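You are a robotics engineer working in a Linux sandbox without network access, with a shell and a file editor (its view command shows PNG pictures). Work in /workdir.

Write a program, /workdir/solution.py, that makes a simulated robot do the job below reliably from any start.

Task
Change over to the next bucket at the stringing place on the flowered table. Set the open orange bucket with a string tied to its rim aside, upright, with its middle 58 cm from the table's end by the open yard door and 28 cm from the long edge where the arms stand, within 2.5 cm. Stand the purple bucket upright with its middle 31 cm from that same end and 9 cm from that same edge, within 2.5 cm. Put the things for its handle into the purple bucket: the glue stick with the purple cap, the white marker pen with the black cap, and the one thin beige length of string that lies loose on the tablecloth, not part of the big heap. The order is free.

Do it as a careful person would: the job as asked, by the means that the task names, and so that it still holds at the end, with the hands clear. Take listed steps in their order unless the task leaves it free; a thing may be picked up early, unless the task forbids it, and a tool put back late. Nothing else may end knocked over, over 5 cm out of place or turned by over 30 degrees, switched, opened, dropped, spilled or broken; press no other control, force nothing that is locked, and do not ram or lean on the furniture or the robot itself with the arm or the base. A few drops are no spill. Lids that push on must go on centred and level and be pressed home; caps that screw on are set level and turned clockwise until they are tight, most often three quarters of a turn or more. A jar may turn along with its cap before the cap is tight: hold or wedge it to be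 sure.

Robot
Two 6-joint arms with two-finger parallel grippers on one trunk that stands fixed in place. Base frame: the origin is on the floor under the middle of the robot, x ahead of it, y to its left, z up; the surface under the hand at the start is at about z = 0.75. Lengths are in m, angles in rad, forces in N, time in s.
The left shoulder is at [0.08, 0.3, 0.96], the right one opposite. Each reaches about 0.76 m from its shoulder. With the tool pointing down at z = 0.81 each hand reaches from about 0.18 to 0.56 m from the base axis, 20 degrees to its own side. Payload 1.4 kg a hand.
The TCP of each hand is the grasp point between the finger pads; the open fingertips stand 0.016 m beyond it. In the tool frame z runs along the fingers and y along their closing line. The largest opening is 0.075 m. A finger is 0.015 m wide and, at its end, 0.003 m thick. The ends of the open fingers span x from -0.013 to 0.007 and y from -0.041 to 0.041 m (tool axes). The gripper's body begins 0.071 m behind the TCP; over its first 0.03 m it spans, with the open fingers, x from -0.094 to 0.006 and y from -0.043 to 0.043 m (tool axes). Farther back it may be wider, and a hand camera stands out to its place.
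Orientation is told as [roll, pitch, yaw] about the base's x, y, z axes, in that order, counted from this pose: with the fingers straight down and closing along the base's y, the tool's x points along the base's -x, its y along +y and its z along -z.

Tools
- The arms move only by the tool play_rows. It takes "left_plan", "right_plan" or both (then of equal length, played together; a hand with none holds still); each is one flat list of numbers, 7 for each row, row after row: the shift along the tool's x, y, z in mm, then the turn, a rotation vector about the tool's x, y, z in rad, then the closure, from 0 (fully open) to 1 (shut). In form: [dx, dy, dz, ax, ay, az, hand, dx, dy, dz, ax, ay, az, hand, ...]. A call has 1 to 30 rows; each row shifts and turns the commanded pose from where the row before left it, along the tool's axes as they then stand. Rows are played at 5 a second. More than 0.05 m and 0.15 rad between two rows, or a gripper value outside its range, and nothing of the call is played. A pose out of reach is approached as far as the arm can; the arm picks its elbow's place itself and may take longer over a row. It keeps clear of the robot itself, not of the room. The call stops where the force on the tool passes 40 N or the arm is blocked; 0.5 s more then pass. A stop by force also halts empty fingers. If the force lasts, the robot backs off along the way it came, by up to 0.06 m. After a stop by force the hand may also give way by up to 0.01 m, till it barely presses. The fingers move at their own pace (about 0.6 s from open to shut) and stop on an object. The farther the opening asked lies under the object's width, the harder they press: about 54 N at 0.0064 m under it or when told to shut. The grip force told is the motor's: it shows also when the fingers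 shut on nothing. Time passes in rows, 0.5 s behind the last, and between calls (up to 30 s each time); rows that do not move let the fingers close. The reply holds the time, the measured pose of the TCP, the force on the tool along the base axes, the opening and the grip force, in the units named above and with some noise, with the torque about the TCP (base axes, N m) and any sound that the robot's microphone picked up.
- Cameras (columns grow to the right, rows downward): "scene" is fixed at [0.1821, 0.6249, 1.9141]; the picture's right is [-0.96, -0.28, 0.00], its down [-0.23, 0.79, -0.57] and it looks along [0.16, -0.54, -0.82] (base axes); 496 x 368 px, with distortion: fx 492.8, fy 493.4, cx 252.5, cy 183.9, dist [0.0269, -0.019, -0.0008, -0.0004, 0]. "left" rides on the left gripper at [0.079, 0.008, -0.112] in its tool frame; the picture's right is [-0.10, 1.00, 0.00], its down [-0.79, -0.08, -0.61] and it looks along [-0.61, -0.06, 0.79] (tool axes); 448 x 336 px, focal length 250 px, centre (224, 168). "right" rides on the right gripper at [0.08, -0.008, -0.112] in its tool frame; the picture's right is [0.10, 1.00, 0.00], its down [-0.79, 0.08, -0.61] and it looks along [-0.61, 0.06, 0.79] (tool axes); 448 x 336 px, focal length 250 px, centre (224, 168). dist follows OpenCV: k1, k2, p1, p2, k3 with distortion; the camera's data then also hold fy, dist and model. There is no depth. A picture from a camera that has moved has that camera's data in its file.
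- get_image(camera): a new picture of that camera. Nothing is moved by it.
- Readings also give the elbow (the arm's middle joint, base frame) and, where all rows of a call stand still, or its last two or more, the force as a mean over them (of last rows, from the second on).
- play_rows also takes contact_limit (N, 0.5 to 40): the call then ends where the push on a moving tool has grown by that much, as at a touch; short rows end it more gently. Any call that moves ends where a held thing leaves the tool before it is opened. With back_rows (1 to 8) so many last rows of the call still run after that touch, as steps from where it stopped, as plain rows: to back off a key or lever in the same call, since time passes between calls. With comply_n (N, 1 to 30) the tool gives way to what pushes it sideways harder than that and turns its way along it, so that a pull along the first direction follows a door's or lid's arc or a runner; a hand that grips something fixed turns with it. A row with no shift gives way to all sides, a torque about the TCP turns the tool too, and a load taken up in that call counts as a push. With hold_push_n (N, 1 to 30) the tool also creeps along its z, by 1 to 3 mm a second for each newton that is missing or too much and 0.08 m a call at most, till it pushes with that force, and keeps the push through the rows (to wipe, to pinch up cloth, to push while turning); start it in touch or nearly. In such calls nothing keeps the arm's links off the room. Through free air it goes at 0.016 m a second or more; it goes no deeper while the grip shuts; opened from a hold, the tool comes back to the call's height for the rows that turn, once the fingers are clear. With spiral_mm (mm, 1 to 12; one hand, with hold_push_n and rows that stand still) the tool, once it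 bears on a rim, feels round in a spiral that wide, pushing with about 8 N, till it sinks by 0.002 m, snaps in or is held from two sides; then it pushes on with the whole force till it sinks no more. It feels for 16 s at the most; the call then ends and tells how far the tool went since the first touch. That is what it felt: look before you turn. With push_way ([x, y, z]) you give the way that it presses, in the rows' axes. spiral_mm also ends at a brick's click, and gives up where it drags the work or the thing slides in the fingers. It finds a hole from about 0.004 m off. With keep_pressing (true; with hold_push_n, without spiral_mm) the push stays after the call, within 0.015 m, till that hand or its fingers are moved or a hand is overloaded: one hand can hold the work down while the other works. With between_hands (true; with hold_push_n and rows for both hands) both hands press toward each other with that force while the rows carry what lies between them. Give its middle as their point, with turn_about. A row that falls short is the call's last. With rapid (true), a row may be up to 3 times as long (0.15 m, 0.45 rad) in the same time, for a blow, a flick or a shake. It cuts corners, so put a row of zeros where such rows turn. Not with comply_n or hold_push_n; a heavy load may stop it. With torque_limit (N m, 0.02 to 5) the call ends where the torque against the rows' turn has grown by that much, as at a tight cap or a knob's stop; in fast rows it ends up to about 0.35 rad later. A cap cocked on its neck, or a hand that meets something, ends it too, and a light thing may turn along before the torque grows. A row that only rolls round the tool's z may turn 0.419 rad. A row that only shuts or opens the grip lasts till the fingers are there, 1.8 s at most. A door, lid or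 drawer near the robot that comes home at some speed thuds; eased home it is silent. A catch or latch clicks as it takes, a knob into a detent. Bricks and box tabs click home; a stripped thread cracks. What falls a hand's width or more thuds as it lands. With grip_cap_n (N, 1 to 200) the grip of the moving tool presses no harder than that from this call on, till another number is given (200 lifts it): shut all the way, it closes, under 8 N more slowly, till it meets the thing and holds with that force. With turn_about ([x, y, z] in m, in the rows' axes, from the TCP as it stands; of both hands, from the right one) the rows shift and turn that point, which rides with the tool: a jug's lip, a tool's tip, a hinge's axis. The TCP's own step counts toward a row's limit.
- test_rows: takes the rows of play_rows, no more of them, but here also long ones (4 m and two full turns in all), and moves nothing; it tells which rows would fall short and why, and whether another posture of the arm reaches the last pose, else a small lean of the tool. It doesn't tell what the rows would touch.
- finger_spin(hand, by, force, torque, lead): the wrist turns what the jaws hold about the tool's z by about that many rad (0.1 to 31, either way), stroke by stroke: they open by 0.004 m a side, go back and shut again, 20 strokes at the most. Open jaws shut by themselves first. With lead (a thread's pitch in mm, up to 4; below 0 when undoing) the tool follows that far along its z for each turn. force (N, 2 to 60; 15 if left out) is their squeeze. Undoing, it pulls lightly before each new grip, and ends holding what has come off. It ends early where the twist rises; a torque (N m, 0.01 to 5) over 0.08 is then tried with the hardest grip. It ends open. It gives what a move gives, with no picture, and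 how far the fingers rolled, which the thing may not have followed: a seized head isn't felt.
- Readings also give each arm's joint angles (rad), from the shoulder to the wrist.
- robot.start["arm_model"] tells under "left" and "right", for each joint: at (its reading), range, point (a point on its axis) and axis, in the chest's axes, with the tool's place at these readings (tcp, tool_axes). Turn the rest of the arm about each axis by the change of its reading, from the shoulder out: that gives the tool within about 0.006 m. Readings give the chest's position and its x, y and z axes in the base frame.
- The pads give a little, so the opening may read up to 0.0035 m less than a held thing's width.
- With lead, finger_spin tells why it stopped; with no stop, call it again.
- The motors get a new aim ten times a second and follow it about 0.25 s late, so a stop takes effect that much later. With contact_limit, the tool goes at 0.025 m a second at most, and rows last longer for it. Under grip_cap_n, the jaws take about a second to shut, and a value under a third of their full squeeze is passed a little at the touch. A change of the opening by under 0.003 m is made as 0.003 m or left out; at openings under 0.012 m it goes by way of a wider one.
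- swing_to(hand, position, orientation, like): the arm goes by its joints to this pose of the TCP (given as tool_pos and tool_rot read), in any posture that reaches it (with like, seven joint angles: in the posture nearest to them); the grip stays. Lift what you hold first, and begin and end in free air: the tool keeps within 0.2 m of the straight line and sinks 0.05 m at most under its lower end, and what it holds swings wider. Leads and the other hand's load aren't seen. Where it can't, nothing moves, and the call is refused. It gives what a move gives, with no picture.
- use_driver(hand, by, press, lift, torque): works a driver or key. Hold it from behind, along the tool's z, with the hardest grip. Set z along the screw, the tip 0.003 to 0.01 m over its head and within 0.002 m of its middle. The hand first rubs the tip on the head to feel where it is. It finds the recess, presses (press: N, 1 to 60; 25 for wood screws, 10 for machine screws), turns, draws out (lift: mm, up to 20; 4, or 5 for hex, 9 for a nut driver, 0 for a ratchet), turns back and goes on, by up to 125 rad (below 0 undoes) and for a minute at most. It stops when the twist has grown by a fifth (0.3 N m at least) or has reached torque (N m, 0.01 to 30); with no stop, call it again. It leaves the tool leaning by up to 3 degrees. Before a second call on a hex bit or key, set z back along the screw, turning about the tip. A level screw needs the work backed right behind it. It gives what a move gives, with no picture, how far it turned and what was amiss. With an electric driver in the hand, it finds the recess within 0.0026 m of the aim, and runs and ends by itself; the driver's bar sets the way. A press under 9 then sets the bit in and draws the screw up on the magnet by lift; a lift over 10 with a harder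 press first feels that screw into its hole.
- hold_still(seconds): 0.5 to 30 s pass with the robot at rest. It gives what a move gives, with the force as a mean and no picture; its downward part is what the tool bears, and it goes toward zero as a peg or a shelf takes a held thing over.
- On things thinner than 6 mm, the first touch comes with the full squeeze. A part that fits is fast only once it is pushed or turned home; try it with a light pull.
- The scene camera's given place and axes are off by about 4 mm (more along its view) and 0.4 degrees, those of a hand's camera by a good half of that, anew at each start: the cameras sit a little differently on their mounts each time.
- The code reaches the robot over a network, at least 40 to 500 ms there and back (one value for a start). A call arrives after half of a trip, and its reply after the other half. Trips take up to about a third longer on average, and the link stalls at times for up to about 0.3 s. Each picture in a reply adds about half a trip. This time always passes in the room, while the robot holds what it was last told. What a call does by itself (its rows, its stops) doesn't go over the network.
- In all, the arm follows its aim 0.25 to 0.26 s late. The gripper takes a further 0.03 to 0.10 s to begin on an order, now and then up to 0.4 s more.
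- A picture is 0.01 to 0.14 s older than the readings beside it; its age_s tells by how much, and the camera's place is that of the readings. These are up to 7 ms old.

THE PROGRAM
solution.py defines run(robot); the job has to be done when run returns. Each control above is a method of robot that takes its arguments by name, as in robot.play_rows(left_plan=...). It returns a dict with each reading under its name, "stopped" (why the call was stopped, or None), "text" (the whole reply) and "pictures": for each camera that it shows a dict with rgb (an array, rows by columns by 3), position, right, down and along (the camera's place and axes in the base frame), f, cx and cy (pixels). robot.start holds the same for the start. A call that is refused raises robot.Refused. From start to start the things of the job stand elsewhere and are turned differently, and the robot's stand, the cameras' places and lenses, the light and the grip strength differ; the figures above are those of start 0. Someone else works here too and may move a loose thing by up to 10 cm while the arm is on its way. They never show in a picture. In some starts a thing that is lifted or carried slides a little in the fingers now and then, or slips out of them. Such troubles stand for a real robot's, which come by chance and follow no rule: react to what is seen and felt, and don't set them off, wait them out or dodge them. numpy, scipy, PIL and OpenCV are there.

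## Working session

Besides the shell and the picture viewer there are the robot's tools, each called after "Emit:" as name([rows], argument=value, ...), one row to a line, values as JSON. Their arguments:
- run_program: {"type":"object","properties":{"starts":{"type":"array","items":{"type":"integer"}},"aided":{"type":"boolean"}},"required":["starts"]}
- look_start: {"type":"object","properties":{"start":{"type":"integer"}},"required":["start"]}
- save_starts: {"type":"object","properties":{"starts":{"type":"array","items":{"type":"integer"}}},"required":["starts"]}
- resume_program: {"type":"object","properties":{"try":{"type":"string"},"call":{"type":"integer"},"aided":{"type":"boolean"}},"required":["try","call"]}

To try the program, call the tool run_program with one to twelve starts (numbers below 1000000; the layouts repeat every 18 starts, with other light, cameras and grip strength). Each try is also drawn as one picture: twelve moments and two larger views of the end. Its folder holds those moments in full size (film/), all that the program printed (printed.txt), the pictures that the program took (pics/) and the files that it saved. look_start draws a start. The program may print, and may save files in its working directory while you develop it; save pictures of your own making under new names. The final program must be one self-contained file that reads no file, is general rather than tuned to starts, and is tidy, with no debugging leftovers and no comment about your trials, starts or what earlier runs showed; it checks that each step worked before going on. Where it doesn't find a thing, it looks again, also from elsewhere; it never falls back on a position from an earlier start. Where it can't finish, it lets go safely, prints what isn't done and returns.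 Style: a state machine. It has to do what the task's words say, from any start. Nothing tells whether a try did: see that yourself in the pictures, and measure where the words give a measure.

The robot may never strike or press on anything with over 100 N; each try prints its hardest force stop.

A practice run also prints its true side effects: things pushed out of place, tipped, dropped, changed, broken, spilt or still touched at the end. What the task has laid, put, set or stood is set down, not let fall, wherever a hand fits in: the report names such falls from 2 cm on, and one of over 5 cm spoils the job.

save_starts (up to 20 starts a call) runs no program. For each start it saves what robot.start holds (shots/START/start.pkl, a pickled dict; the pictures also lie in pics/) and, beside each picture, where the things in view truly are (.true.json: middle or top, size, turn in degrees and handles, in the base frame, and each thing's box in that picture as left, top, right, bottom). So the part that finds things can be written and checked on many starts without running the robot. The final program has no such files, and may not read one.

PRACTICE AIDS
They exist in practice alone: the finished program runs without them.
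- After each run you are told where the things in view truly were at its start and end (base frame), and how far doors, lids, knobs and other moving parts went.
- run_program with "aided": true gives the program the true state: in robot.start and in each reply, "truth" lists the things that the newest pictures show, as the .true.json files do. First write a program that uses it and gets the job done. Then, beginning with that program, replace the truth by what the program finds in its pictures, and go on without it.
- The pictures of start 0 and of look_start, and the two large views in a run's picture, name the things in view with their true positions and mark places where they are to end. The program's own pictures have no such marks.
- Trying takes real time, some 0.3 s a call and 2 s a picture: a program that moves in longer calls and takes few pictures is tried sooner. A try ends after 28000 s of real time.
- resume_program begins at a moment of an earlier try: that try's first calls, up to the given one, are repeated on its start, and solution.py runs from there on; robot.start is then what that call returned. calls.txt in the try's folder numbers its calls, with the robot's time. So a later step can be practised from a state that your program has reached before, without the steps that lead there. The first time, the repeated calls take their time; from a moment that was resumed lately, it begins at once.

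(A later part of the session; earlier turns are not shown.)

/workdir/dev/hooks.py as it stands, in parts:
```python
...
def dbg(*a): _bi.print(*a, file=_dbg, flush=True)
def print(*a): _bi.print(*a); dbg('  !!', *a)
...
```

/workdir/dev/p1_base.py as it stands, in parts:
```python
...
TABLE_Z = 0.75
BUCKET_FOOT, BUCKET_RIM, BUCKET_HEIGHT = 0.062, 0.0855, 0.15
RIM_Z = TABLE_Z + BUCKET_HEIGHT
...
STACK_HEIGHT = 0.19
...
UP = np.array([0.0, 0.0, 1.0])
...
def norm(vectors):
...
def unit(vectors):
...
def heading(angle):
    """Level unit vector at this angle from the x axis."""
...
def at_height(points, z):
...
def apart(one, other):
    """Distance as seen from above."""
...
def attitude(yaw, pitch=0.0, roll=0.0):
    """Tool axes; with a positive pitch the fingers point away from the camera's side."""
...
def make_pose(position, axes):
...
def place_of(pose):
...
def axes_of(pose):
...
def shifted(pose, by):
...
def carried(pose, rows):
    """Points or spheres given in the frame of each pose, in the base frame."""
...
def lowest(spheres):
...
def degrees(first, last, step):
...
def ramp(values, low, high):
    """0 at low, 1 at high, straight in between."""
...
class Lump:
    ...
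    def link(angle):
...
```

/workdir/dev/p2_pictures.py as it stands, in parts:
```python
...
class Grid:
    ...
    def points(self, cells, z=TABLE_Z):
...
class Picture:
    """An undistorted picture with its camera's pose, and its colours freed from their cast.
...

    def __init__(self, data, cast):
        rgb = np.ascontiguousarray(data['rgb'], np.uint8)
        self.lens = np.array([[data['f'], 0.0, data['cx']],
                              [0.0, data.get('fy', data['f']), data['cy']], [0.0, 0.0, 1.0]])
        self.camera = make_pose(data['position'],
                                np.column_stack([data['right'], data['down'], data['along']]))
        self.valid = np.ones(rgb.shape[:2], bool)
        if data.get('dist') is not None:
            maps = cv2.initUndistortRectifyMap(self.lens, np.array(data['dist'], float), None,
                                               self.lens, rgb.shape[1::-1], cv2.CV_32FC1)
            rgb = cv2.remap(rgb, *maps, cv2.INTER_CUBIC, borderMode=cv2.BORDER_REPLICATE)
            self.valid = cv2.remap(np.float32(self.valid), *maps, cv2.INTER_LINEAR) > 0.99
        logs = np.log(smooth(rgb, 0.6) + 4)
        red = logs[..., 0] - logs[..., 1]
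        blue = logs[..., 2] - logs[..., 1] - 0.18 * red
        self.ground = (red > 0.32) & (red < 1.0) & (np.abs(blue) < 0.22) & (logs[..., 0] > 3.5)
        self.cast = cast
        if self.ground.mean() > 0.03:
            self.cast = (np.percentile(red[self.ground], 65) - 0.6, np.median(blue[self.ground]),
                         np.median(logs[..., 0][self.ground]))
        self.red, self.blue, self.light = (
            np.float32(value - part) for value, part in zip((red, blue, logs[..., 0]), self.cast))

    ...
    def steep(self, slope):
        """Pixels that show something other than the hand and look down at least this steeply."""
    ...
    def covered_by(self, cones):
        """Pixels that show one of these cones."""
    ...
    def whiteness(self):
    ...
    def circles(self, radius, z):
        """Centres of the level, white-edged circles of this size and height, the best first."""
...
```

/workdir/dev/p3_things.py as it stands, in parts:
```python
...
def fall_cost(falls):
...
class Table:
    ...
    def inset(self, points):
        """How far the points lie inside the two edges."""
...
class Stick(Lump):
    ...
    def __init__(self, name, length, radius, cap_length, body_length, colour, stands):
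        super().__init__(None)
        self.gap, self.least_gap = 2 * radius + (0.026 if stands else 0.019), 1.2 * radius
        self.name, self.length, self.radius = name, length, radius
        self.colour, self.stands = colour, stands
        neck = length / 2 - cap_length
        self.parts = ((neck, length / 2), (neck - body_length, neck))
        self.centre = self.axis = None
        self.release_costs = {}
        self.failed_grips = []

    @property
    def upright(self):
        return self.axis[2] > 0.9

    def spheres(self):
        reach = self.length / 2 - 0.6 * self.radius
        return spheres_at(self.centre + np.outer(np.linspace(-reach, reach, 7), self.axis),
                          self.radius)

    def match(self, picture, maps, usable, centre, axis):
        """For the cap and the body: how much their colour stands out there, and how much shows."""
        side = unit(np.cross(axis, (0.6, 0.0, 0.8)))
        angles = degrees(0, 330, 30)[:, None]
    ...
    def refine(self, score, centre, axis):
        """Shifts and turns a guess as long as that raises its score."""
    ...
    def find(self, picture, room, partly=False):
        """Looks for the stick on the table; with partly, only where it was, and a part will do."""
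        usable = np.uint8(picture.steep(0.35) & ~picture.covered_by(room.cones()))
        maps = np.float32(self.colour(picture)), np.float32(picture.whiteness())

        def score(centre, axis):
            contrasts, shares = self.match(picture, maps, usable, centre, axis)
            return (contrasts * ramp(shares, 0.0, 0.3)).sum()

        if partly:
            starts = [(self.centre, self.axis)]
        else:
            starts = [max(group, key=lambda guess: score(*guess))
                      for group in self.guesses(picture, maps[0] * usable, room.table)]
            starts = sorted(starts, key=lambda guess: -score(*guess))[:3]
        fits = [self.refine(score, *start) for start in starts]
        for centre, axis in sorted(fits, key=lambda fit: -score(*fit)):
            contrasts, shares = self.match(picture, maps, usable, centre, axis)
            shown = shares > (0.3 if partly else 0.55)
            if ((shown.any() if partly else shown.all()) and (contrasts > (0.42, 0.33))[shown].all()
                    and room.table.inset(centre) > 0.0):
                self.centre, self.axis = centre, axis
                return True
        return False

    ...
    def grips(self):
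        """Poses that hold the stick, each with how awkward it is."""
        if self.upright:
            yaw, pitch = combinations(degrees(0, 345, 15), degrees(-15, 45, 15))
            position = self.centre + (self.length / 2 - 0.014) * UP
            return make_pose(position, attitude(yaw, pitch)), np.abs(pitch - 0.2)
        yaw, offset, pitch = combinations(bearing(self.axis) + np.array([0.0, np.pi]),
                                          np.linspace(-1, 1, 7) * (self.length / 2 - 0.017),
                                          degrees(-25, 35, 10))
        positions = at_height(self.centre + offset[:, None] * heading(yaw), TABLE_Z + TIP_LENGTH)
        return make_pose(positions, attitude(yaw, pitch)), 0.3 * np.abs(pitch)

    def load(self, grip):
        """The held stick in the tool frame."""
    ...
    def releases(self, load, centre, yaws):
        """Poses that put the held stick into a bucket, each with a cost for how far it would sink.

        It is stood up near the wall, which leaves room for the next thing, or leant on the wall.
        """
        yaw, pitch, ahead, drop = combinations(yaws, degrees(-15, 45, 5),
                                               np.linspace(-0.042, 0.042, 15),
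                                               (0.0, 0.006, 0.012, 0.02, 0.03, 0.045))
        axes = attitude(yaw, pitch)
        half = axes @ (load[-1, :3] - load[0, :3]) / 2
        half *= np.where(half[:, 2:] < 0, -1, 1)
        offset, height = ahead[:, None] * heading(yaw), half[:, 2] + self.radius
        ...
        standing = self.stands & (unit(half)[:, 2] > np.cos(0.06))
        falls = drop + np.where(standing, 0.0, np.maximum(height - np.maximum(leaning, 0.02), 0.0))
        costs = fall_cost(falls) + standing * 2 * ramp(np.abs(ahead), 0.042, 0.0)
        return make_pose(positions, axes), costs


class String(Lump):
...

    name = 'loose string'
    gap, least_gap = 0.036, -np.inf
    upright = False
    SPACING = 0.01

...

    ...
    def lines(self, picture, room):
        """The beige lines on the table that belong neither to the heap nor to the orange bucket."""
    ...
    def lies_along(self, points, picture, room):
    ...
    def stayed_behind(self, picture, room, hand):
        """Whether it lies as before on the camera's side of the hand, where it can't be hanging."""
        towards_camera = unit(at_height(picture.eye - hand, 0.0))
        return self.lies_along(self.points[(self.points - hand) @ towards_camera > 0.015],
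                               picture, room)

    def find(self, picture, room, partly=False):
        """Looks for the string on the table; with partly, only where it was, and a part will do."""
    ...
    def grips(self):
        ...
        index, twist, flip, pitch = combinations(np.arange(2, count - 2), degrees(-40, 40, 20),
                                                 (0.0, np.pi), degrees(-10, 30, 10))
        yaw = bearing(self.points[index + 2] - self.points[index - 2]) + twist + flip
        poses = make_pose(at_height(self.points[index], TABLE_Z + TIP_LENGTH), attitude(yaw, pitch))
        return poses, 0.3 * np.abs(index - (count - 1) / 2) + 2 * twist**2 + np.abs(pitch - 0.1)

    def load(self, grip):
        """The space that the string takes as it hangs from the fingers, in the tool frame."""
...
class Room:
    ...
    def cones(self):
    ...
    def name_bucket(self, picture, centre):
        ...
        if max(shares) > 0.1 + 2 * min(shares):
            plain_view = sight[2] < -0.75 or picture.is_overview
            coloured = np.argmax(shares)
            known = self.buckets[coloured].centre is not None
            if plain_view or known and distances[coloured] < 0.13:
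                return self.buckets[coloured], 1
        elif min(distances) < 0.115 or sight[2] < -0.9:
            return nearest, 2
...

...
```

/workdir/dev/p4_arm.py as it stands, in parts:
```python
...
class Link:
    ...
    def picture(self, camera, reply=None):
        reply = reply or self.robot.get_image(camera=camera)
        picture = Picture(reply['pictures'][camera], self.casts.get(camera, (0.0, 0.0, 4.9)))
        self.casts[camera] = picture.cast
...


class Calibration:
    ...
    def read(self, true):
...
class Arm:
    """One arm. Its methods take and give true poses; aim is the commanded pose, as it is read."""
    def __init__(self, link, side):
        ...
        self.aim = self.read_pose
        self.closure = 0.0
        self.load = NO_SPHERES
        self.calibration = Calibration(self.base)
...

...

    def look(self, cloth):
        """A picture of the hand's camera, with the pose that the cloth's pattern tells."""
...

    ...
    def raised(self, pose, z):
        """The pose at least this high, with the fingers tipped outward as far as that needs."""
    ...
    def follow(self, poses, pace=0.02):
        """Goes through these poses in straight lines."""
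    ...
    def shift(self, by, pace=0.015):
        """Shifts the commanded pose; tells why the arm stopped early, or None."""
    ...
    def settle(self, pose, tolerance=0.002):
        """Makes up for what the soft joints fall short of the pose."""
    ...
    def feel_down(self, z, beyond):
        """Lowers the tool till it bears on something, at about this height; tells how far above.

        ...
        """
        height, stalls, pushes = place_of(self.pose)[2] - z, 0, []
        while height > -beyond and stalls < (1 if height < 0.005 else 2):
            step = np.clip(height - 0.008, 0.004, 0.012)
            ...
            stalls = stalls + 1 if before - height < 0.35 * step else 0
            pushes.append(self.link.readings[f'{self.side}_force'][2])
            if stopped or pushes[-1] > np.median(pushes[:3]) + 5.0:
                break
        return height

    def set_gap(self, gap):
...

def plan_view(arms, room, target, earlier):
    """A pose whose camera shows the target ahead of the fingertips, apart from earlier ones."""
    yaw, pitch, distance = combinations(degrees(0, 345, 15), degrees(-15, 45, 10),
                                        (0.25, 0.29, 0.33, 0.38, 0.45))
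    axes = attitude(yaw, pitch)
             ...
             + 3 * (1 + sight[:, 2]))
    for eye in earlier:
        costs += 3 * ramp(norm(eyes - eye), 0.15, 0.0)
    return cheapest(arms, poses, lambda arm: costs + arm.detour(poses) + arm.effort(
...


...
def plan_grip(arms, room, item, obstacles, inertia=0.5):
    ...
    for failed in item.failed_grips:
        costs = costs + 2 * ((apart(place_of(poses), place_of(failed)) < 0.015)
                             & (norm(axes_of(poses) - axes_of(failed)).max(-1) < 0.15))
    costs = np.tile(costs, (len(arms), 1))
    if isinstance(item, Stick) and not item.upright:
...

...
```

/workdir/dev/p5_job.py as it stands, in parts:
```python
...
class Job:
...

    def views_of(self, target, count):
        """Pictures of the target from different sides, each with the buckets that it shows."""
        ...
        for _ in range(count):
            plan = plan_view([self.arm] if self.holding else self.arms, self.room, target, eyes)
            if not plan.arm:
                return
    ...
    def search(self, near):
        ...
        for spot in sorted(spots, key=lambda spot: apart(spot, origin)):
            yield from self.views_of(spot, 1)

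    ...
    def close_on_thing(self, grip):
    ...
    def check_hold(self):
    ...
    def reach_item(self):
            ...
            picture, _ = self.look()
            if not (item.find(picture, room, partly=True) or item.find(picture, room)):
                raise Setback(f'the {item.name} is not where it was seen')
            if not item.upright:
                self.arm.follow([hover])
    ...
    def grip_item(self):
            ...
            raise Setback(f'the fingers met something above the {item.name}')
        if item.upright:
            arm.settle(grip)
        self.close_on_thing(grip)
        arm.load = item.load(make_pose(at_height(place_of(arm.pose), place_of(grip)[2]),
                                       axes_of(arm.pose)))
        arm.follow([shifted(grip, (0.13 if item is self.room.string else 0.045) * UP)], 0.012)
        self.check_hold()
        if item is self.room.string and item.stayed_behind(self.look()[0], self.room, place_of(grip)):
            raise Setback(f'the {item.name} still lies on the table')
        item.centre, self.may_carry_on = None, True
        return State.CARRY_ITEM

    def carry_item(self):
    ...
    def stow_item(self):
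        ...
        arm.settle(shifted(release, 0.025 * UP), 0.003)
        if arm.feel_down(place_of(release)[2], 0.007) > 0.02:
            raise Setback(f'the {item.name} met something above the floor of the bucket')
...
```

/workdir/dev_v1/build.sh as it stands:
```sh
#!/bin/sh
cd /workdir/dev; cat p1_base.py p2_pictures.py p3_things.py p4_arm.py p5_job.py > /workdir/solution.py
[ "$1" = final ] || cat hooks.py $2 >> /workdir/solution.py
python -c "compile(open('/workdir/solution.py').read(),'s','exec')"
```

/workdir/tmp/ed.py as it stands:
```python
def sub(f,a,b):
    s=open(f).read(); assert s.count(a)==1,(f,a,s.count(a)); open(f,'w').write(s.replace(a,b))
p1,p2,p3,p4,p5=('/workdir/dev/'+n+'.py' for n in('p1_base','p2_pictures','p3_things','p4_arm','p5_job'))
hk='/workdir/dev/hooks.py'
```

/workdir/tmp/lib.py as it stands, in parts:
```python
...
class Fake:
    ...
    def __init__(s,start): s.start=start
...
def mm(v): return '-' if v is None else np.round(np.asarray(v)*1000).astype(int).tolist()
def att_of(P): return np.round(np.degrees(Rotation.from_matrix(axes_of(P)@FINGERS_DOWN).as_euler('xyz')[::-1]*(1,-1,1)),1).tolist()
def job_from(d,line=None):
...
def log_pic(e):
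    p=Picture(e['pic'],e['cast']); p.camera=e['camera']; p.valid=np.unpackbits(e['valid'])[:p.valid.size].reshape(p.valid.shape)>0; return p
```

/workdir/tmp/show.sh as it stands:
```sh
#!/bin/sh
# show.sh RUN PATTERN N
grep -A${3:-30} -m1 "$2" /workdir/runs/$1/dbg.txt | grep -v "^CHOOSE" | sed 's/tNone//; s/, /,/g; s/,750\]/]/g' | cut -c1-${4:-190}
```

```bash
cd /workdir && python - <<'E'
import pickle
L=pickle.load(open('runs/011_start7/log.pkl','rb'))
print(type(L['start']['truth']), L['start']['truth'][:2] if isinstance(L['start']['truth'],list) else list(L['start']['truth']))
print(L['log'][25]['truth'][:2])
import glob
s={}
for d in glob.glob('runs/011*/log.pkl'):
  L=pickle.load(open(d,'rb'))
  for e in L['log']:
    for t in e['truth']:
        if isinstance(t,dict): s.setdefault((d[5:15],t['name']),t)
for k,t in sorted(s.items()):
    if k[0].endswith('7'): print(k,{a:b for a,b in t.items() if a in('centre','top','size','tilt')})
print({k[1] for k in s})
E
ls runs/011_start7; cat runs/011_start7/printed.txt
```

```text
<class 'list'> [{'name': 'paper bucket with a string', 'centre': [0.365, -0.09, 0.826], 'size': [0.171, 0.173, 0.151], 'yaw': -66.0, 'tilt': 0, 'foot_top_z': [0.75, 0.901]}, {'name': 'work table', 'top': [0.55, -0.29, 0.75], 'size': [1.22, 0.56], 'yaw': -90.0}]
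[{'name': 'paper bucket with a string', 'centre': [0.365, -0.09, 0.826], 'size': [0.171, 0.173, 0.151], 'yaw': -66.0, 'tilt': 0, 'foot_top_z': [0.75, 0.901]}, {'name': 'work table', 'top': [0.55, -0.29, 0.75], 'size': [1.22, 0.56], 'yaw': -90.0}]
('011_start7', 'bundle string') {'centre': [0.395, -0.385, 0.78]}
('011_start7', 'glue stick') {'centre': [0.307, -0.308, 0.798], 'size': [0.025, 0.024, 0.097], 'tilt': 0}
('011_start7', 'handle string') {'centre': [0.358, -0.142, 0.853]}
('011_start7', 'long loose string') {'centre': [0.402, -0.514, 0.803]}
('011_start7', 'marker pen') {'centre': [0.32, -0.23, 0.759], 'size': [0.135, 0.02, 0.018], 'tilt': 0}
('011_start7', 'paper bucket') {'centre': [0.54, -0.05, 0.825], 'size': [0.171, 0.171, 0.149], 'tilt': 0}
('011_start7', 'paper bucket with a string') {'centre': [0.365, -0.09, 0.826], 'size': [0.171, 0.173, 0.151], 'tilt': 0}
('011_start7', 'plastic bag') {'centre': [0.768, 0.08, 0.76]}
('011_start7', 'stray string') {'centre': [0.337, 0.221, 0.751]}
('011_start7', 'string heap') {'centre': [0.404, -0.512, 0.773]}
('011_start7', 'string offcut') {'centre': [0.312, -0.503, 0.782]}
('011_start7', 'work table') {'top': [0.55, -0.29, 0.75], 'size': [1.22, 0.56]}
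{'handle string', 'glue stick', 'work table', 'paper bucket', 'marker pen', 'tumbler', 'paper bucket with a string', 'long loose string', 'string heap', 'plastic bag', 'string offcut', 'stray string', 'bundle string'}
calls.txt
dbg.txt
film
film.png
log.pkl
pics
printed.txt
solution.py
SURVEY: the purple bucket is not seen standing on the table
Not done: the loose string is not in the purple bucket; the marker pen is not in the purple bucket; the glue stick is not in the purple bucket; the orange bucket is not at its place; the purple bucket is not at its place.
```

```bash
cd /workdir && cat > tmp/t_c.py <<'E'
exec(open('/workdir/tmp/lib.py').read())
for d in sys.argv[1:]:
    j,r,L=job_from(d)
    for i,e in enumerate(L['log']):
        if e['tag'] not in('FIND_ITEM','REACH_ITEM') or e['cam']=='scene': continue
        T={t['name']:t for t in e['truth'] if t.get('tilt')!=180}
        p=log_pic(e); r.orange.centre=at_height(T['paper bucket with a string']['centre'],TABLE_Z); r.purple.centre=at_height(T['paper bucket']['centre'],TABLE_Z)
        usable=np.uint8(p.steep(0.35)&~p.covered_by(r.cones())); out=[]
        for it,n in((r.glue,'glue stick'),(r.marker,'marker pen')):
            if n not in T or T[n]['tilt']>5 and T[n]['tilt']<85: continue
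            maps=np.float32(it.colour(p)),np.float32(p.whiteness())
            def score(c,a):
                k,s=it.match(p,maps,usable,c,a); return (k*ramp(s,0,.3)).sum()
            c,a=it.refine(score,np.array(T[n]['centre']),UP if it is r.glue else np.array([1.,0,0]))
            k,s=it.match(p,maps,usable,c,a)
            if s.max()>.3 and norm(c-p.eye)<.42: out.append(f"{n[0]} k{np.round(k,2)} s{np.round(s,2)} d{mm(c-T[n]['centre'])[:2]}")
        if out: print(d[5:],i,e['tag'][:5],*out)
E
python tmp/t_c.py runs/011_start1 runs/011_start4 runs/010_start4 runs/009_start1 runs/008_start7 2>&1 | tail -70
```

```text
011_start1 25 FIND_ g k[0.88 0.48] s[1. 1.] d[-6, -8] m k[0.59 0.89] s[1. 1.] d[-6, -3]
011_start1 26 REACH g k[0.83 0.43] s[1. 1.] d[-5, -8] m k[0.63 0.81] s[1. 1.] d[-6, -3]
011_start1 29 FIND_ g k[0.84 0.76] s[1. 1.] d[-5, -5]
011_start1 30 REACH g k[0.86 0.32] s[1. 1.] d[-3, -10]
011_start1 32 FIND_ g k[0.81 0.64] s[1. 1.] d[-5, -5]
011_start1 33 REACH g k[0.87 0.3 ] s[1. 1.] d[-3, -9]
011_start1 35 FIND_ g k[0.81 0.56] s[1. 1.] d[-6, -6]
011_start1 36 REACH g k[0.86 0.29] s[1. 1.] d[-3, -9]
011_start1 38 FIND_ g k[0.84 0.39] s[1. 1.] d[-6, -6]
011_start1 39 REACH g k[0.86 0.3 ] s[1. 1.] d[-4, -9]
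011_start1 41 FIND_ g k[0.87 0.52] s[1. 1.] d[-5, -5]
011_start1 42 REACH g k[0.85 0.31] s[1. 1.] d[-4, -9]
011_start1 44 FIND_ g k[0.86 0.54] s[1. 1.] d[-6, -6]
011_start1 45 REACH g k[0.86 0.31] s[1. 1.] d[-4, -8]
011_start1 47 FIND_ g k[0.86 0.69] s[1. 1.] d[-5, -5]
011_start1 48 REACH g k[0.85 0.29] s[1. 1.] d[-4, -8]
011_start1 50 FIND_ g k[0.88 0.41] s[1. 1.] d[-5, -5]
011_start1 51 REACH g k[0.86 0.31] s[1. 1.] d[-5, -9]
011_start4 25 FIND_ g k[0.87 0.78] s[1. 1.] d[-1, -6] m k[0.59 0.86] s[1. 1.] d[-2, -5]
011_start4 26 REACH g k[0.88 0.69] s[1. 1.] d[0, -5] m k[0.63 0.81] s[1. 1.] d[-1, -3]
011_start4 30 FIND_ g k[0.93 0.78] s[1. 1.] d[-1, -5]
011_start4 31 REACH g k[0.88 0.63] s[1. 1.] d[0, -8]
010_start4 14 FIND_ g k[0.92 0.85] s[1. 1.] d[-1, -5] m k[0.57 0.81] s[1. 1.] d[-2, -5]
010_start4 15 REACH g k[0.9  0.62] s[1. 1.] d[0, -8] m k[0.45 0.51] s[0.54 0.  ] d[-3, -3]
010_start4 18 FIND_ m k[0.59 0.86] s[1. 1.] d[-2, -5]
010_start4 19 REACH m k[0.8  0.82] s[1.   0.42] d[-2, -3]
010_start4 20 REACH m k[0.84 0.8 ] s[1. 1.] d[-2, -4]
010_start4 21 REACH m k[0.78 0.83] s[1.   0.43] d[-2, -3]
009_start1 19 FIND_ g k[0.21 0.59] s[1. 1.] d[-3, 5]
009_start1 20 FIND_ g k[0.85 0.53] s[1. 1.] d[-1, -12] m k[0.62 0.85] s[1.  0.8] d[-6, -6]
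009_start1 21 REACH g k[0.88 0.57] s[1. 1.] d[-4, -9]
009_start1 25 FIND_ m k[0.69 0.88] s[1. 1.] d[-7, -4]
009_start1 26 REACH m k[0.7 0.8] s[1. 1.] d[-1, -6]
009_start1 27 FIND_ m k[0.7  0.81] s[1. 1.] d[-7, -5]
009_start1 28 REACH m k[0.66 0.81] s[1. 1.] d[-6, -3]
008_start7 24 FIND_ g k[0.88 0.87] s[1. 1.] d[-2, 1] m k[0.68 0.74] s[0.62 1.  ] d[-2, 2]
008_start7 25 REACH g k[0.86 0.81] s[1. 1.] d[-3, -2]
008_start7 28 FIND_ m k[0.72 0.79] s[1. 1.] d[-2, 3]
008_start7 29 REACH m k[0.66 0.79] s[1. 1.] d[-2, 3]
```

```bash
cd /workdir && cat > tmp/t_h.py <<'E'
exec(open('/workdir/tmp/lib.py').read())
# held item in the tool frame (truth shifted into the scene frame by the purple bucket's offset)
for d in sys.argv[1:]:
    j,r,L=job_from(d); off=None
    for i,e in enumerate(L['log']):
        if e['tag']!='CARRY_ITEM' or e['cam']=='scene': continue
        T={t['name']:t for t in e['truth'] if t.get('tilt')!=180}
        p=log_pic(e); cs=p.circles(BUCKET_RIM,RIM_Z); P=np.array(T['paper bucket']['centre'])
        cs=[c for c in cs if apart(c,P)<.03]
        off=at_height(cs[0]-P,0) if cs else np.zeros(3)
        arm=[a for a in j.arms if a.side==e['cam']][0]; tool=p.camera@np.linalg.inv(arm.mount.pose)
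        for n in('glue stick','marker pen'):
            if n in T and T[n]['centre'][2]>.88: print(d[5:],i,e['cam'],n,mm(carried(np.linalg.inv(tool),(T[n]['centre']+off)[None])[0]),'tilt',T[n]['tilt'],att_of(tool),'off',mm(off))
E
python tmp/t_h.py runs/011_start1 runs/011_start4 runs/010_start4 runs/009_start1 runs/008_start7 2>&1 | tail -30; sh tmp/show.sh 011_start4 "REACH_ITEM glue" 22 170
```

```text
011_start1 27 right marker pen [13, 0, 16] tilt 53 [0.2, 28.6, 7.6] off [-7, -5, 0]
011_start4 27 left marker pen [41, 0, 25] tilt 66 [-127.7, 39.5, 15.1] off [0, 0, 0]
011_start4 32 right glue stick [11, 3, 41] tilt 21 [35.4, 36.9, 2.5] off [2, 3, 0]
010_start4 16 right glue stick [8, 4, 41] tilt 23 [52.1, 38.3, -0.2] off [-1, 6, 0]
010_start4 22 left marker pen [-6, 1, 11] tilt 45 [75.9, -9.5, 0.1] off [-3, -3, 0]
009_start1 22 right glue stick [6, -10, 37] tilt 12 [61.7, 27.1, 0.4] off [19, -15, 0]
009_start1 23 right glue stick [9, -10, 35] tilt 12 [58.5, 27.3, 0.4] off [18, -18, 0]
009_start1 29 right marker pen [22, 6, -7] tilt 42 [-1.8, 27.0, 11.3] off [-16, -4, 0]
008_start7 26 right glue stick [7, 3, 39] tilt 4 [37.8, 18.4, -2.0] off [-3, 2, 0]
008_start7 30 right marker pen [-26, 4, 7] tilt 51 [22.0, 46.8, 1.3] off [-6, 5, 0]
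008_start7 31 right marker pen [-26, 1, 9] tilt 29 [-54.3, 23.9, 7.1] off [-3, 1, 0]
008_start7 32 right marker pen [-26, 5, 9] tilt 51 [37.9, 46.8, -0.1] off [-7, 5, 0]
008_start7 33 right marker pen [-27, 1, 9] tilt 29 [-54.2, 23.9, 7.4] off [-3, 2, 0]
008_start7 34 right marker pen [-28, 5, 11] tilt 51 [37.8, 46.8, 0.0] off [-6, 7, 0]
008_start7 35 right marker pen [-27, -1, 9] tilt 25 [-53.2, 18.8, 7.2] off [-4, 2, 0]
008_start7 36 right marker pen [-25, 5, 7] tilt 52 [37.8, 47.1, -0.0] off [-10, 6, 0]
008_start7 37 right marker pen [-26, 0, 8] tilt 25 [-53.1, 19.2, 7.1] off [-3, 3, 0]
REACH_ITEM glue stick t 402.4
  pic 31 right O[579,-141,826]t0 P[391,129,825]t0 G[379,-171,798]t0 M[383,99,816]t53 S[371,155,759]
   at [376,-176,892] [-74.4,14.9,-0.2] err [-4,-1,3] [0.5,-1.0,2.7] ('new',[-1,0,-1],0.1)
   sees |    O[575,-144] P[391,126] S- M- G[379,-179,798] cpu 0.9
   plan 0.3 right ([379,-179,833],[-75.0,15.0,0.0])
GRIP_ITEM glue stick t 406.9
   feel -5 at [380,-181,828] 40/1.4 28/1.7 16/1.1 8/1.9 4/1.7 0/2.1 -5/1.2
   gap 0.0231
CARRY_ITEM glue stick t 420.5
  pic 32 right O[579,-141,826]t0 P[391,129,825]t0 G[390,127,975]t21 M[383,99,816]t53 S[371,155,759]
   at [382,116,1014] [35.4,36.9,2.3] err [-4,-1,6] [0.2,-2.2,2.3] NOREG
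   sees p|   plan 6.19 right ([384,126,1014],[36.5,38.9,1.4]) ([403,140,840],[37.4,35.0,-0.0])
   gap 0.0231
STOW_ITEM glue stick t 430.9
   feel 7 at [406,145,847] 23/1.5 13/0.9 8/1.4 8/2.3 7/3.3
CHECK_ITEM glue stick t 444.3
  pic 33 left O[579,-141,826]t0 P[392,129,825]t0 G[376,153,772]t90 M[390,129,780]t30 S[371,155,759]
   at [400,160,959] [89.6,-14.8,-0.5] err [0,1,0] [-0.2,1.7,2.0] ('new',[0,2,1],0.2)
   sees p|CHOOSE glue stick t 454.3
INSPECT glue stick t 454.3
  pic 34 scene O[579,-141,826]t0 P[392,129,825]t0 G[376,153,772]t90 M[390,129,780]t30 S[371,155,759]
   sees po|    O[578,-144] P[393,126] S- M- G- cpu 0.6
FINISH glue stick t 458.4
```

```bash
cd /workdir && cat > tmp/t_s2.py <<'E'
exec(open('/workdir/tmp/lib.py').read())
for d,a,b,hand in(('runs/011_start4',9,11,(.391,.296,.766)),('runs/011_start1',12,14,(.259,.308,.766)),('runs/011_start4',20,22,(.379,.302,.766)),('runs/011_start1',20,22,(.225,.347,.766))):
    j,r,L=job_from(d); T={t['name']:t for t in L['log'][a]['truth'] if t.get('tilt')!=180}
    r.orange.centre=at_height(T['paper bucket with a string']['centre'],TABLE_Z); r.purple.centre=at_height(T['paper bucket']['centre'],TABLE_Z)
    print(r.string.find(log_pic(L['log'][a]),r), mm(r.string.points[::2,:2]))
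    p=log_pic(L['log'][b]); 
    for l in r.string.lines(p,r): print('  line',mm(l[::2,:2]), mm(cdist(r.string.points,l).min(1)))
    hand=np.array(hand); print('  side',mm((r.string.points-hand)@unit(at_height(p.eye-hand,0))))
E
python tmp/t_s2.py;  python tmp/t_v.py runs/011_start4 10 11 22 13 24 33
```

```text
True [[482, 315], [464, 308], [446, 301], [428, 296], [410, 294], [391, 296], [373, 302], [357, 312], [343, 325], [332, 340]]
  line [[484, 315], [467, 308], [450, 302], [432, 297], [414, 296], [396, 297], [379, 303]] [2, 2, 3, 3, 3, 3, 4, 4, 5, 5, 5, 5, 5, 5, 14, 23, 32, 41, 50, 59]
  side [-81, -74, -67, -59, -51, -44, -36, -27, -18, -9, 0, 9, 19, 28, 37, 46, 54, 62, 69, 76]
True [[376, 319], [358, 311], [341, 304], [322, 299], [304, 297], [285, 298], [267, 304], [251, 313], [236, 325], [225, 340], [216, 357], [210, 375]]
  line [[364, 319], [349, 309], [333, 299], [316, 291], [297, 288], [279, 291], [263, 300], [249, 313]] [11, 5, 3, 2, 1, 3, 5, 8, 9, 9, 9, 7, 6, 3, 1, 1, 9, 18, 27, 36, 46, 55, 64, 72]
  side [-25, -26, -27, -28, -28, -28, -28, -26, -24, -22, -17, -13, -7, 0, 7, 15, 23, 32, 41, 50, 59, 69, 78, 87]
True [[482, 315], [464, 307], [445, 301], [427, 297], [407, 296], [388, 299], [370, 306], [353, 315], [339, 329], [329, 345], [321, 363], [321, 382]]
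  line [[454, 263], [438, 272], [423, 281], [407, 290], [391, 298], [375, 306], [358, 312], [340, 317]] [59, 51, 43, 36, 29, 22, 16, 11, 6, 3, 3, 4, 4, 4, 5, 8, 12, 21, 30, 40, 50, 59, 68]
  side [-87, -81, -74, -67, -60, -53, -45, -37, -28, -19, -10, 0, 10, 19, 29, 38, 47, 56, 64, 71, 78, 84, 87]
True [[256, 311], [241, 323], [230, 338], [221, 354], [214, 371], [207, 388]]
  line [[230, 315], [218, 327], [209, 342], [202, 358]] [26, 18, 14, 15, 16, 16, 17, 17, 14, 16, 22]
  line [[314, 341], [296, 341], [278, 342], [268, 329], [261, 312]] [6, 14, 22, 31, 38, 45, 52, 59, 66, 73, 81]
  side [-45, -37, -29, -20, -11, -2, 7, 17, 26, 35, 44]
```

View /workdir/tmp/v.png

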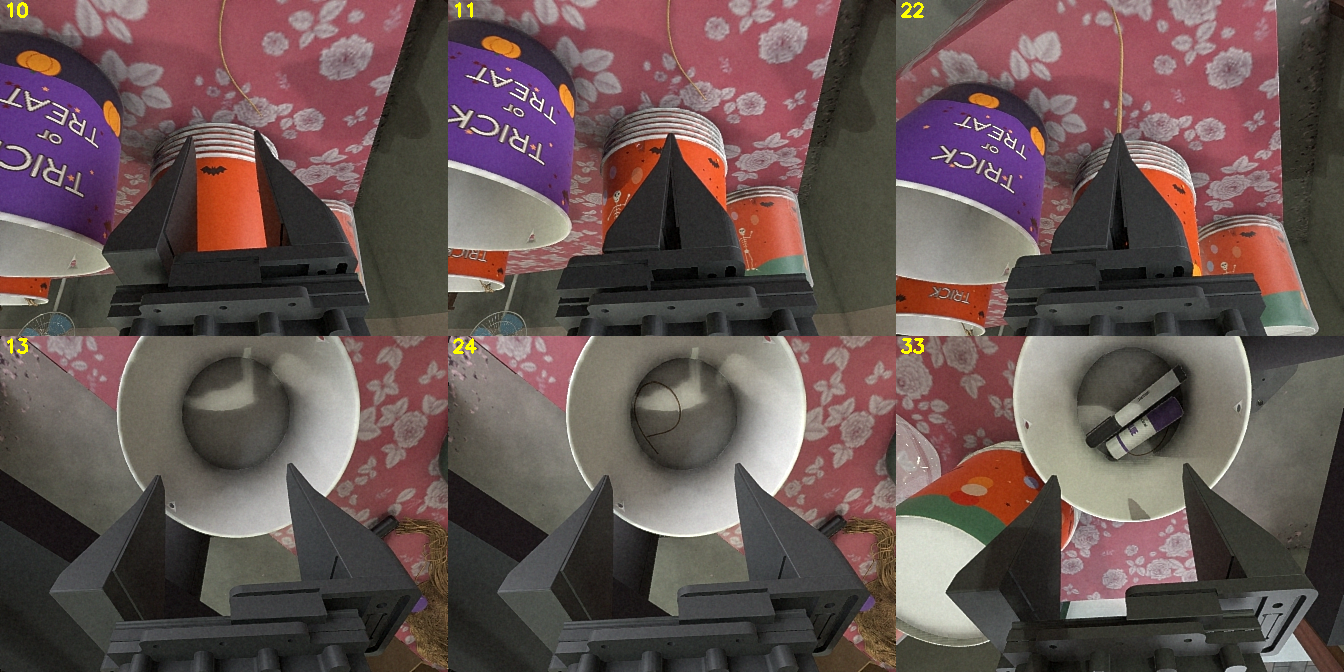

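```bash
cd /workdir && python - <<'E'
exec(open('tmp/ed.py').read())
# overview flag by camera name
sub(p2,"    def __init__(self, data, cast):\n        rgb =","    def __init__(self, data, cast, is_overview=False):\n        self.is_overview = is_overview\n        rgb =")
sub(p2,'''    @property
    def is_overview(self):
        return self.eye[2] > TABLE_Z + 0.7

''','')
sub(p4,"Picture(reply['pictures'][camera], self.casts.get(camera, (0.0, 0.0, 4.9)))","Picture(reply['pictures'][camera], self.casts.get(camera, (0.0, 0.0, 4.9)),\n                          camera == 'scene')")
sub(p3,"""            plain_view = sight[2] < -0.75 or picture.is_overview
            coloured = np.argmax(shares)
            known = self.buckets[coloured].centre is not None
            if plain_view or known and distances[coloured] < 0.13:
                return self.buckets[coloured], 1
""","""            bucket, distance = self.buckets[np.argmax(shares)], distances[np.argmax(shares)]
            if bucket.centre is None:
                plausible = bucket is self.purple and max(shares) > 0.3
            else:
                plausible = distance < 0.13
            if plausible or sight[2] < -0.75 or picture.is_overview:
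                return bucket, 1
""")
# stick thresholds
sub(p3,"""        self.colour, self.stands = colour, stands
""","""        self.colour, self.stands = colour, stands
        self.least_contrasts = np.array((0.5, 0.12) if stands else (0.38, 0.45))
""")
sub(p3,"""            if ((shown.any() if partly else shown.all()) and (contrasts > (0.42, 0.33))[shown].all()
                    and room.table.inset(centre) > 0.0):""","""            if ((shown.any() if partly else shown.all()) and room.table.inset(centre) > 0.0
                    and (contrasts > self.least_contrasts)[shown].all()):""")
sub(p3,"""            position = self.centre + (self.length / 2 - 0.014) * UP
            return make_pose(position, attitude(yaw, pitch)), np.abs(pitch - 0.2)""","""            positions = self.centre + (self.length / 2 - 0.014) * UP - 0.003 * heading(yaw)
            return make_pose(positions, attitude(yaw, pitch)), np.abs(pitch - 0.2)""")
sub(p3,"""        falls = drop + np.where(standing, 0.0, np.maximum(height - np.maximum(leaning, 0.02), 0.0))
        costs = fall_cost(falls) + standing * 2 * ramp(np.abs(ahead), 0.042, 0.0)
""","""        sinking = np.where(standing, 0.0, np.maximum(height - np.maximum(leaning, 0.02), 0.0))
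        costs = np.where(drop > 0, 4 + fall_cost(drop + sinking), 0.6 * fall_cost(sinking))
        costs += standing * 2 * ramp(np.abs(ahead), 0.042, 0.0)
""")
# string
sub(p3,'''        """Whether it lies as before on the camera's side of the hand, where it can't be hanging."""
        towards_camera = unit(at_height(picture.eye - hand, 0.0))
        return self.lies_along(self.points[(self.points - hand) @ towards_camera > 0.015],
                               picture, room)
''','''        """Whether it lies as before where it is too far from the hand to be hanging."""
        return self.lies_along(self.points[apart(self.points, hand) > 0.045], picture, room)
''')
sub(p3,"""                                                 (0.0, np.pi), degrees(-10, 30, 10))""","""                                                 (0.0, np.pi), degrees(-20, 20, 10))""")
sub(p3,"2 * twist**2 + np.abs(pitch - 0.1)","2 * twist**2 + 8 * (pitch + 0.05)**2")
sub(p3,"gap, least_gap = 0.036, -np.inf","gap, least_gap = 0.032, -np.inf")
sub(p4,"""        height, stalls, pushes = place_of(self.pose)[2] - z, 0, []
""","""        height, stalls, pushes = place_of(self.pose)[2] - z, 0, []
""")
sub(p4,"""            pushes.append(self.link.readings[f'{self.side}_force'][2])
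            if stopped or pushes[-1] > np.median(pushes[:3]) + 5.0:
                break
        return height
""",'''            pushes.append(self.push)
            self.friction = np.median(pushes[:3])
            if stopped or self.push > self.friction + 5.0:
                break
        return height

    def press(self, force):
        """After feel_down: presses on till the tool bears with about this force."""
        for _ in range(6):
            if self.push > self.friction + force or self.shift(-0.0015 * UP):
                return
''')
sub(p4,"""    def look(self, cloth):""","""    @property
    def push(self):
        return self.link.readings[f'{self.side}_force'][2]

    def look(self, cloth):""")
sub(p4,"        self.closure = 0.0\n        self.load","        self.closure = self.friction = 0.0\n        self.load")
sub(p5,"""        if item.upright:
            arm.settle(grip)
        self.close_on_thing(grip)
        arm.load = item.load(make_pose(at_height(place_of(arm.pose), place_of(grip)[2]),
                                       axes_of(arm.pose)))
        arm.follow([shifted(grip, (0.13 if item is self.room.string else 0.045) * UP)], 0.012)
        self.check_hold()
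""","""        if item.upright:
            arm.settle(grip)
        elif item is self.room.string:
            arm.set_gap(0.014)
            arm.press(8.0)
        self.close_on_thing(grip)
        arm.load = item.load(make_pose(at_height(place_of(arm.pose), place_of(grip)[2]),
                                       axes_of(arm.pose)))
        lift = max(0.045, TABLE_Z - lowest(carried(grip, arm.load)))
        arm.follow([shifted(grip, 0.045 * UP), arm.raised(grip, place_of(grip)[2] + lift)], 0.012)
        self.check_hold()
""")
# variety after a failed look or grip
sub(p4,"""        costs = costs + 2 * ((apart(place_of(poses), place_of(failed)) < 0.015)
                             & (norm(axes_of(poses) - axes_of(failed)).max(-1) < 0.15))
""","""        costs = costs + 2 * (ramp(apart(place_of(poses), place_of(failed)), 0.03, 0.005)
                             * ramp(norm(axes_of(poses) - axes_of(failed)).max(-1), 0.6, 0.0))
""")
sub(p5,"""            if not (item.find(picture, room, partly=True) or item.find(picture, room)):
""","""            if not (item.find(picture, room, partly=True) or item.find(picture, room)):
                item.failed_grips.append(self.plan.poses)
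""")
# view heights
sub(p4,'''def plan_view(arms, room, target, earlier):
    """A pose whose camera shows the target ahead of the fingertips, apart from earlier ones."""
''','''def plan_view(arms, room, target, earlier, height):
    """A pose at least this high that shows the target ahead of the fingertips, from a new side."""
''')
sub(p4,"(0.25, 0.29, 0.33, 0.38, 0.45))","(0.27, 0.3, 0.33, 0.36, 0.39, 0.45))")
sub(p4,"""    for eye in earlier:
""","""    costs[place_of(poses)[:, 2] < height] = np.inf
    for eye in earlier:
""")
sub(p5,"""    def views_of(self, target, count):""","""    def views_of(self, target, count, height=RIM_Z + 0.035):""")
sub(p5,"""            plan = plan_view([self.arm] if self.holding else self.arms, self.room, target, eyes)
""","""            arms = [self.arm] if self.holding else self.arms
            plan = plan_view(arms, self.room, target, eyes, height)
""")
sub(p5,"yield from self.views_of(spot, 1)","yield from self.views_of(spot, 1, TABLE_Z + STACK_HEIGHT + 0.035)")
sub(p5,"if arm.feel_down(place_of(release)[2], 0.007) > 0.02:","if arm.feel_down(place_of(release)[2], 0.003 if item is self.room.string else 0.015) > 0.02:")
sub('/workdir/tmp/lib.py',"p=Picture(e['pic'],e['cast']); p.camera=e['camera']","p=Picture(e['pic'],e['cast'],e['cam']=='scene'); p.camera=e['camera']")
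E
cat >> dev/hooks.py <<'E'
def _press(self, force, _f=Arm.press):
    a = self.push; _f(self, force); dbg('   press', a, '->', self.push, 'friction', self.friction, mm(place_of(self.pose)))
Arm.press = _press
E
grep -n "heading(yaw)" dev/p3_things.py | head -3; python - <<'E'
exec(open('/workdir/tmp/lib.py').read())
print(attitude(0.0,0.2)[:,0], attitude(0.0,0.2)[:,2])
E
sh dev/build.sh
```

```text
79:            self.corner = long_edge * heading(yaw) + end * heading(yaw + np.pi / 2) + TABLE_Z * UP
253:            positions = self.centre + (self.length / 2 - 0.014) * UP - 0.003 * heading(yaw)
258:        positions = at_height(self.centre + offset[:, None] * heading(yaw), TABLE_Z + TIP_LENGTH)
[-0.98006658  0.         -0.19866933] [ 0.19866933  0.         -0.98006658]
```

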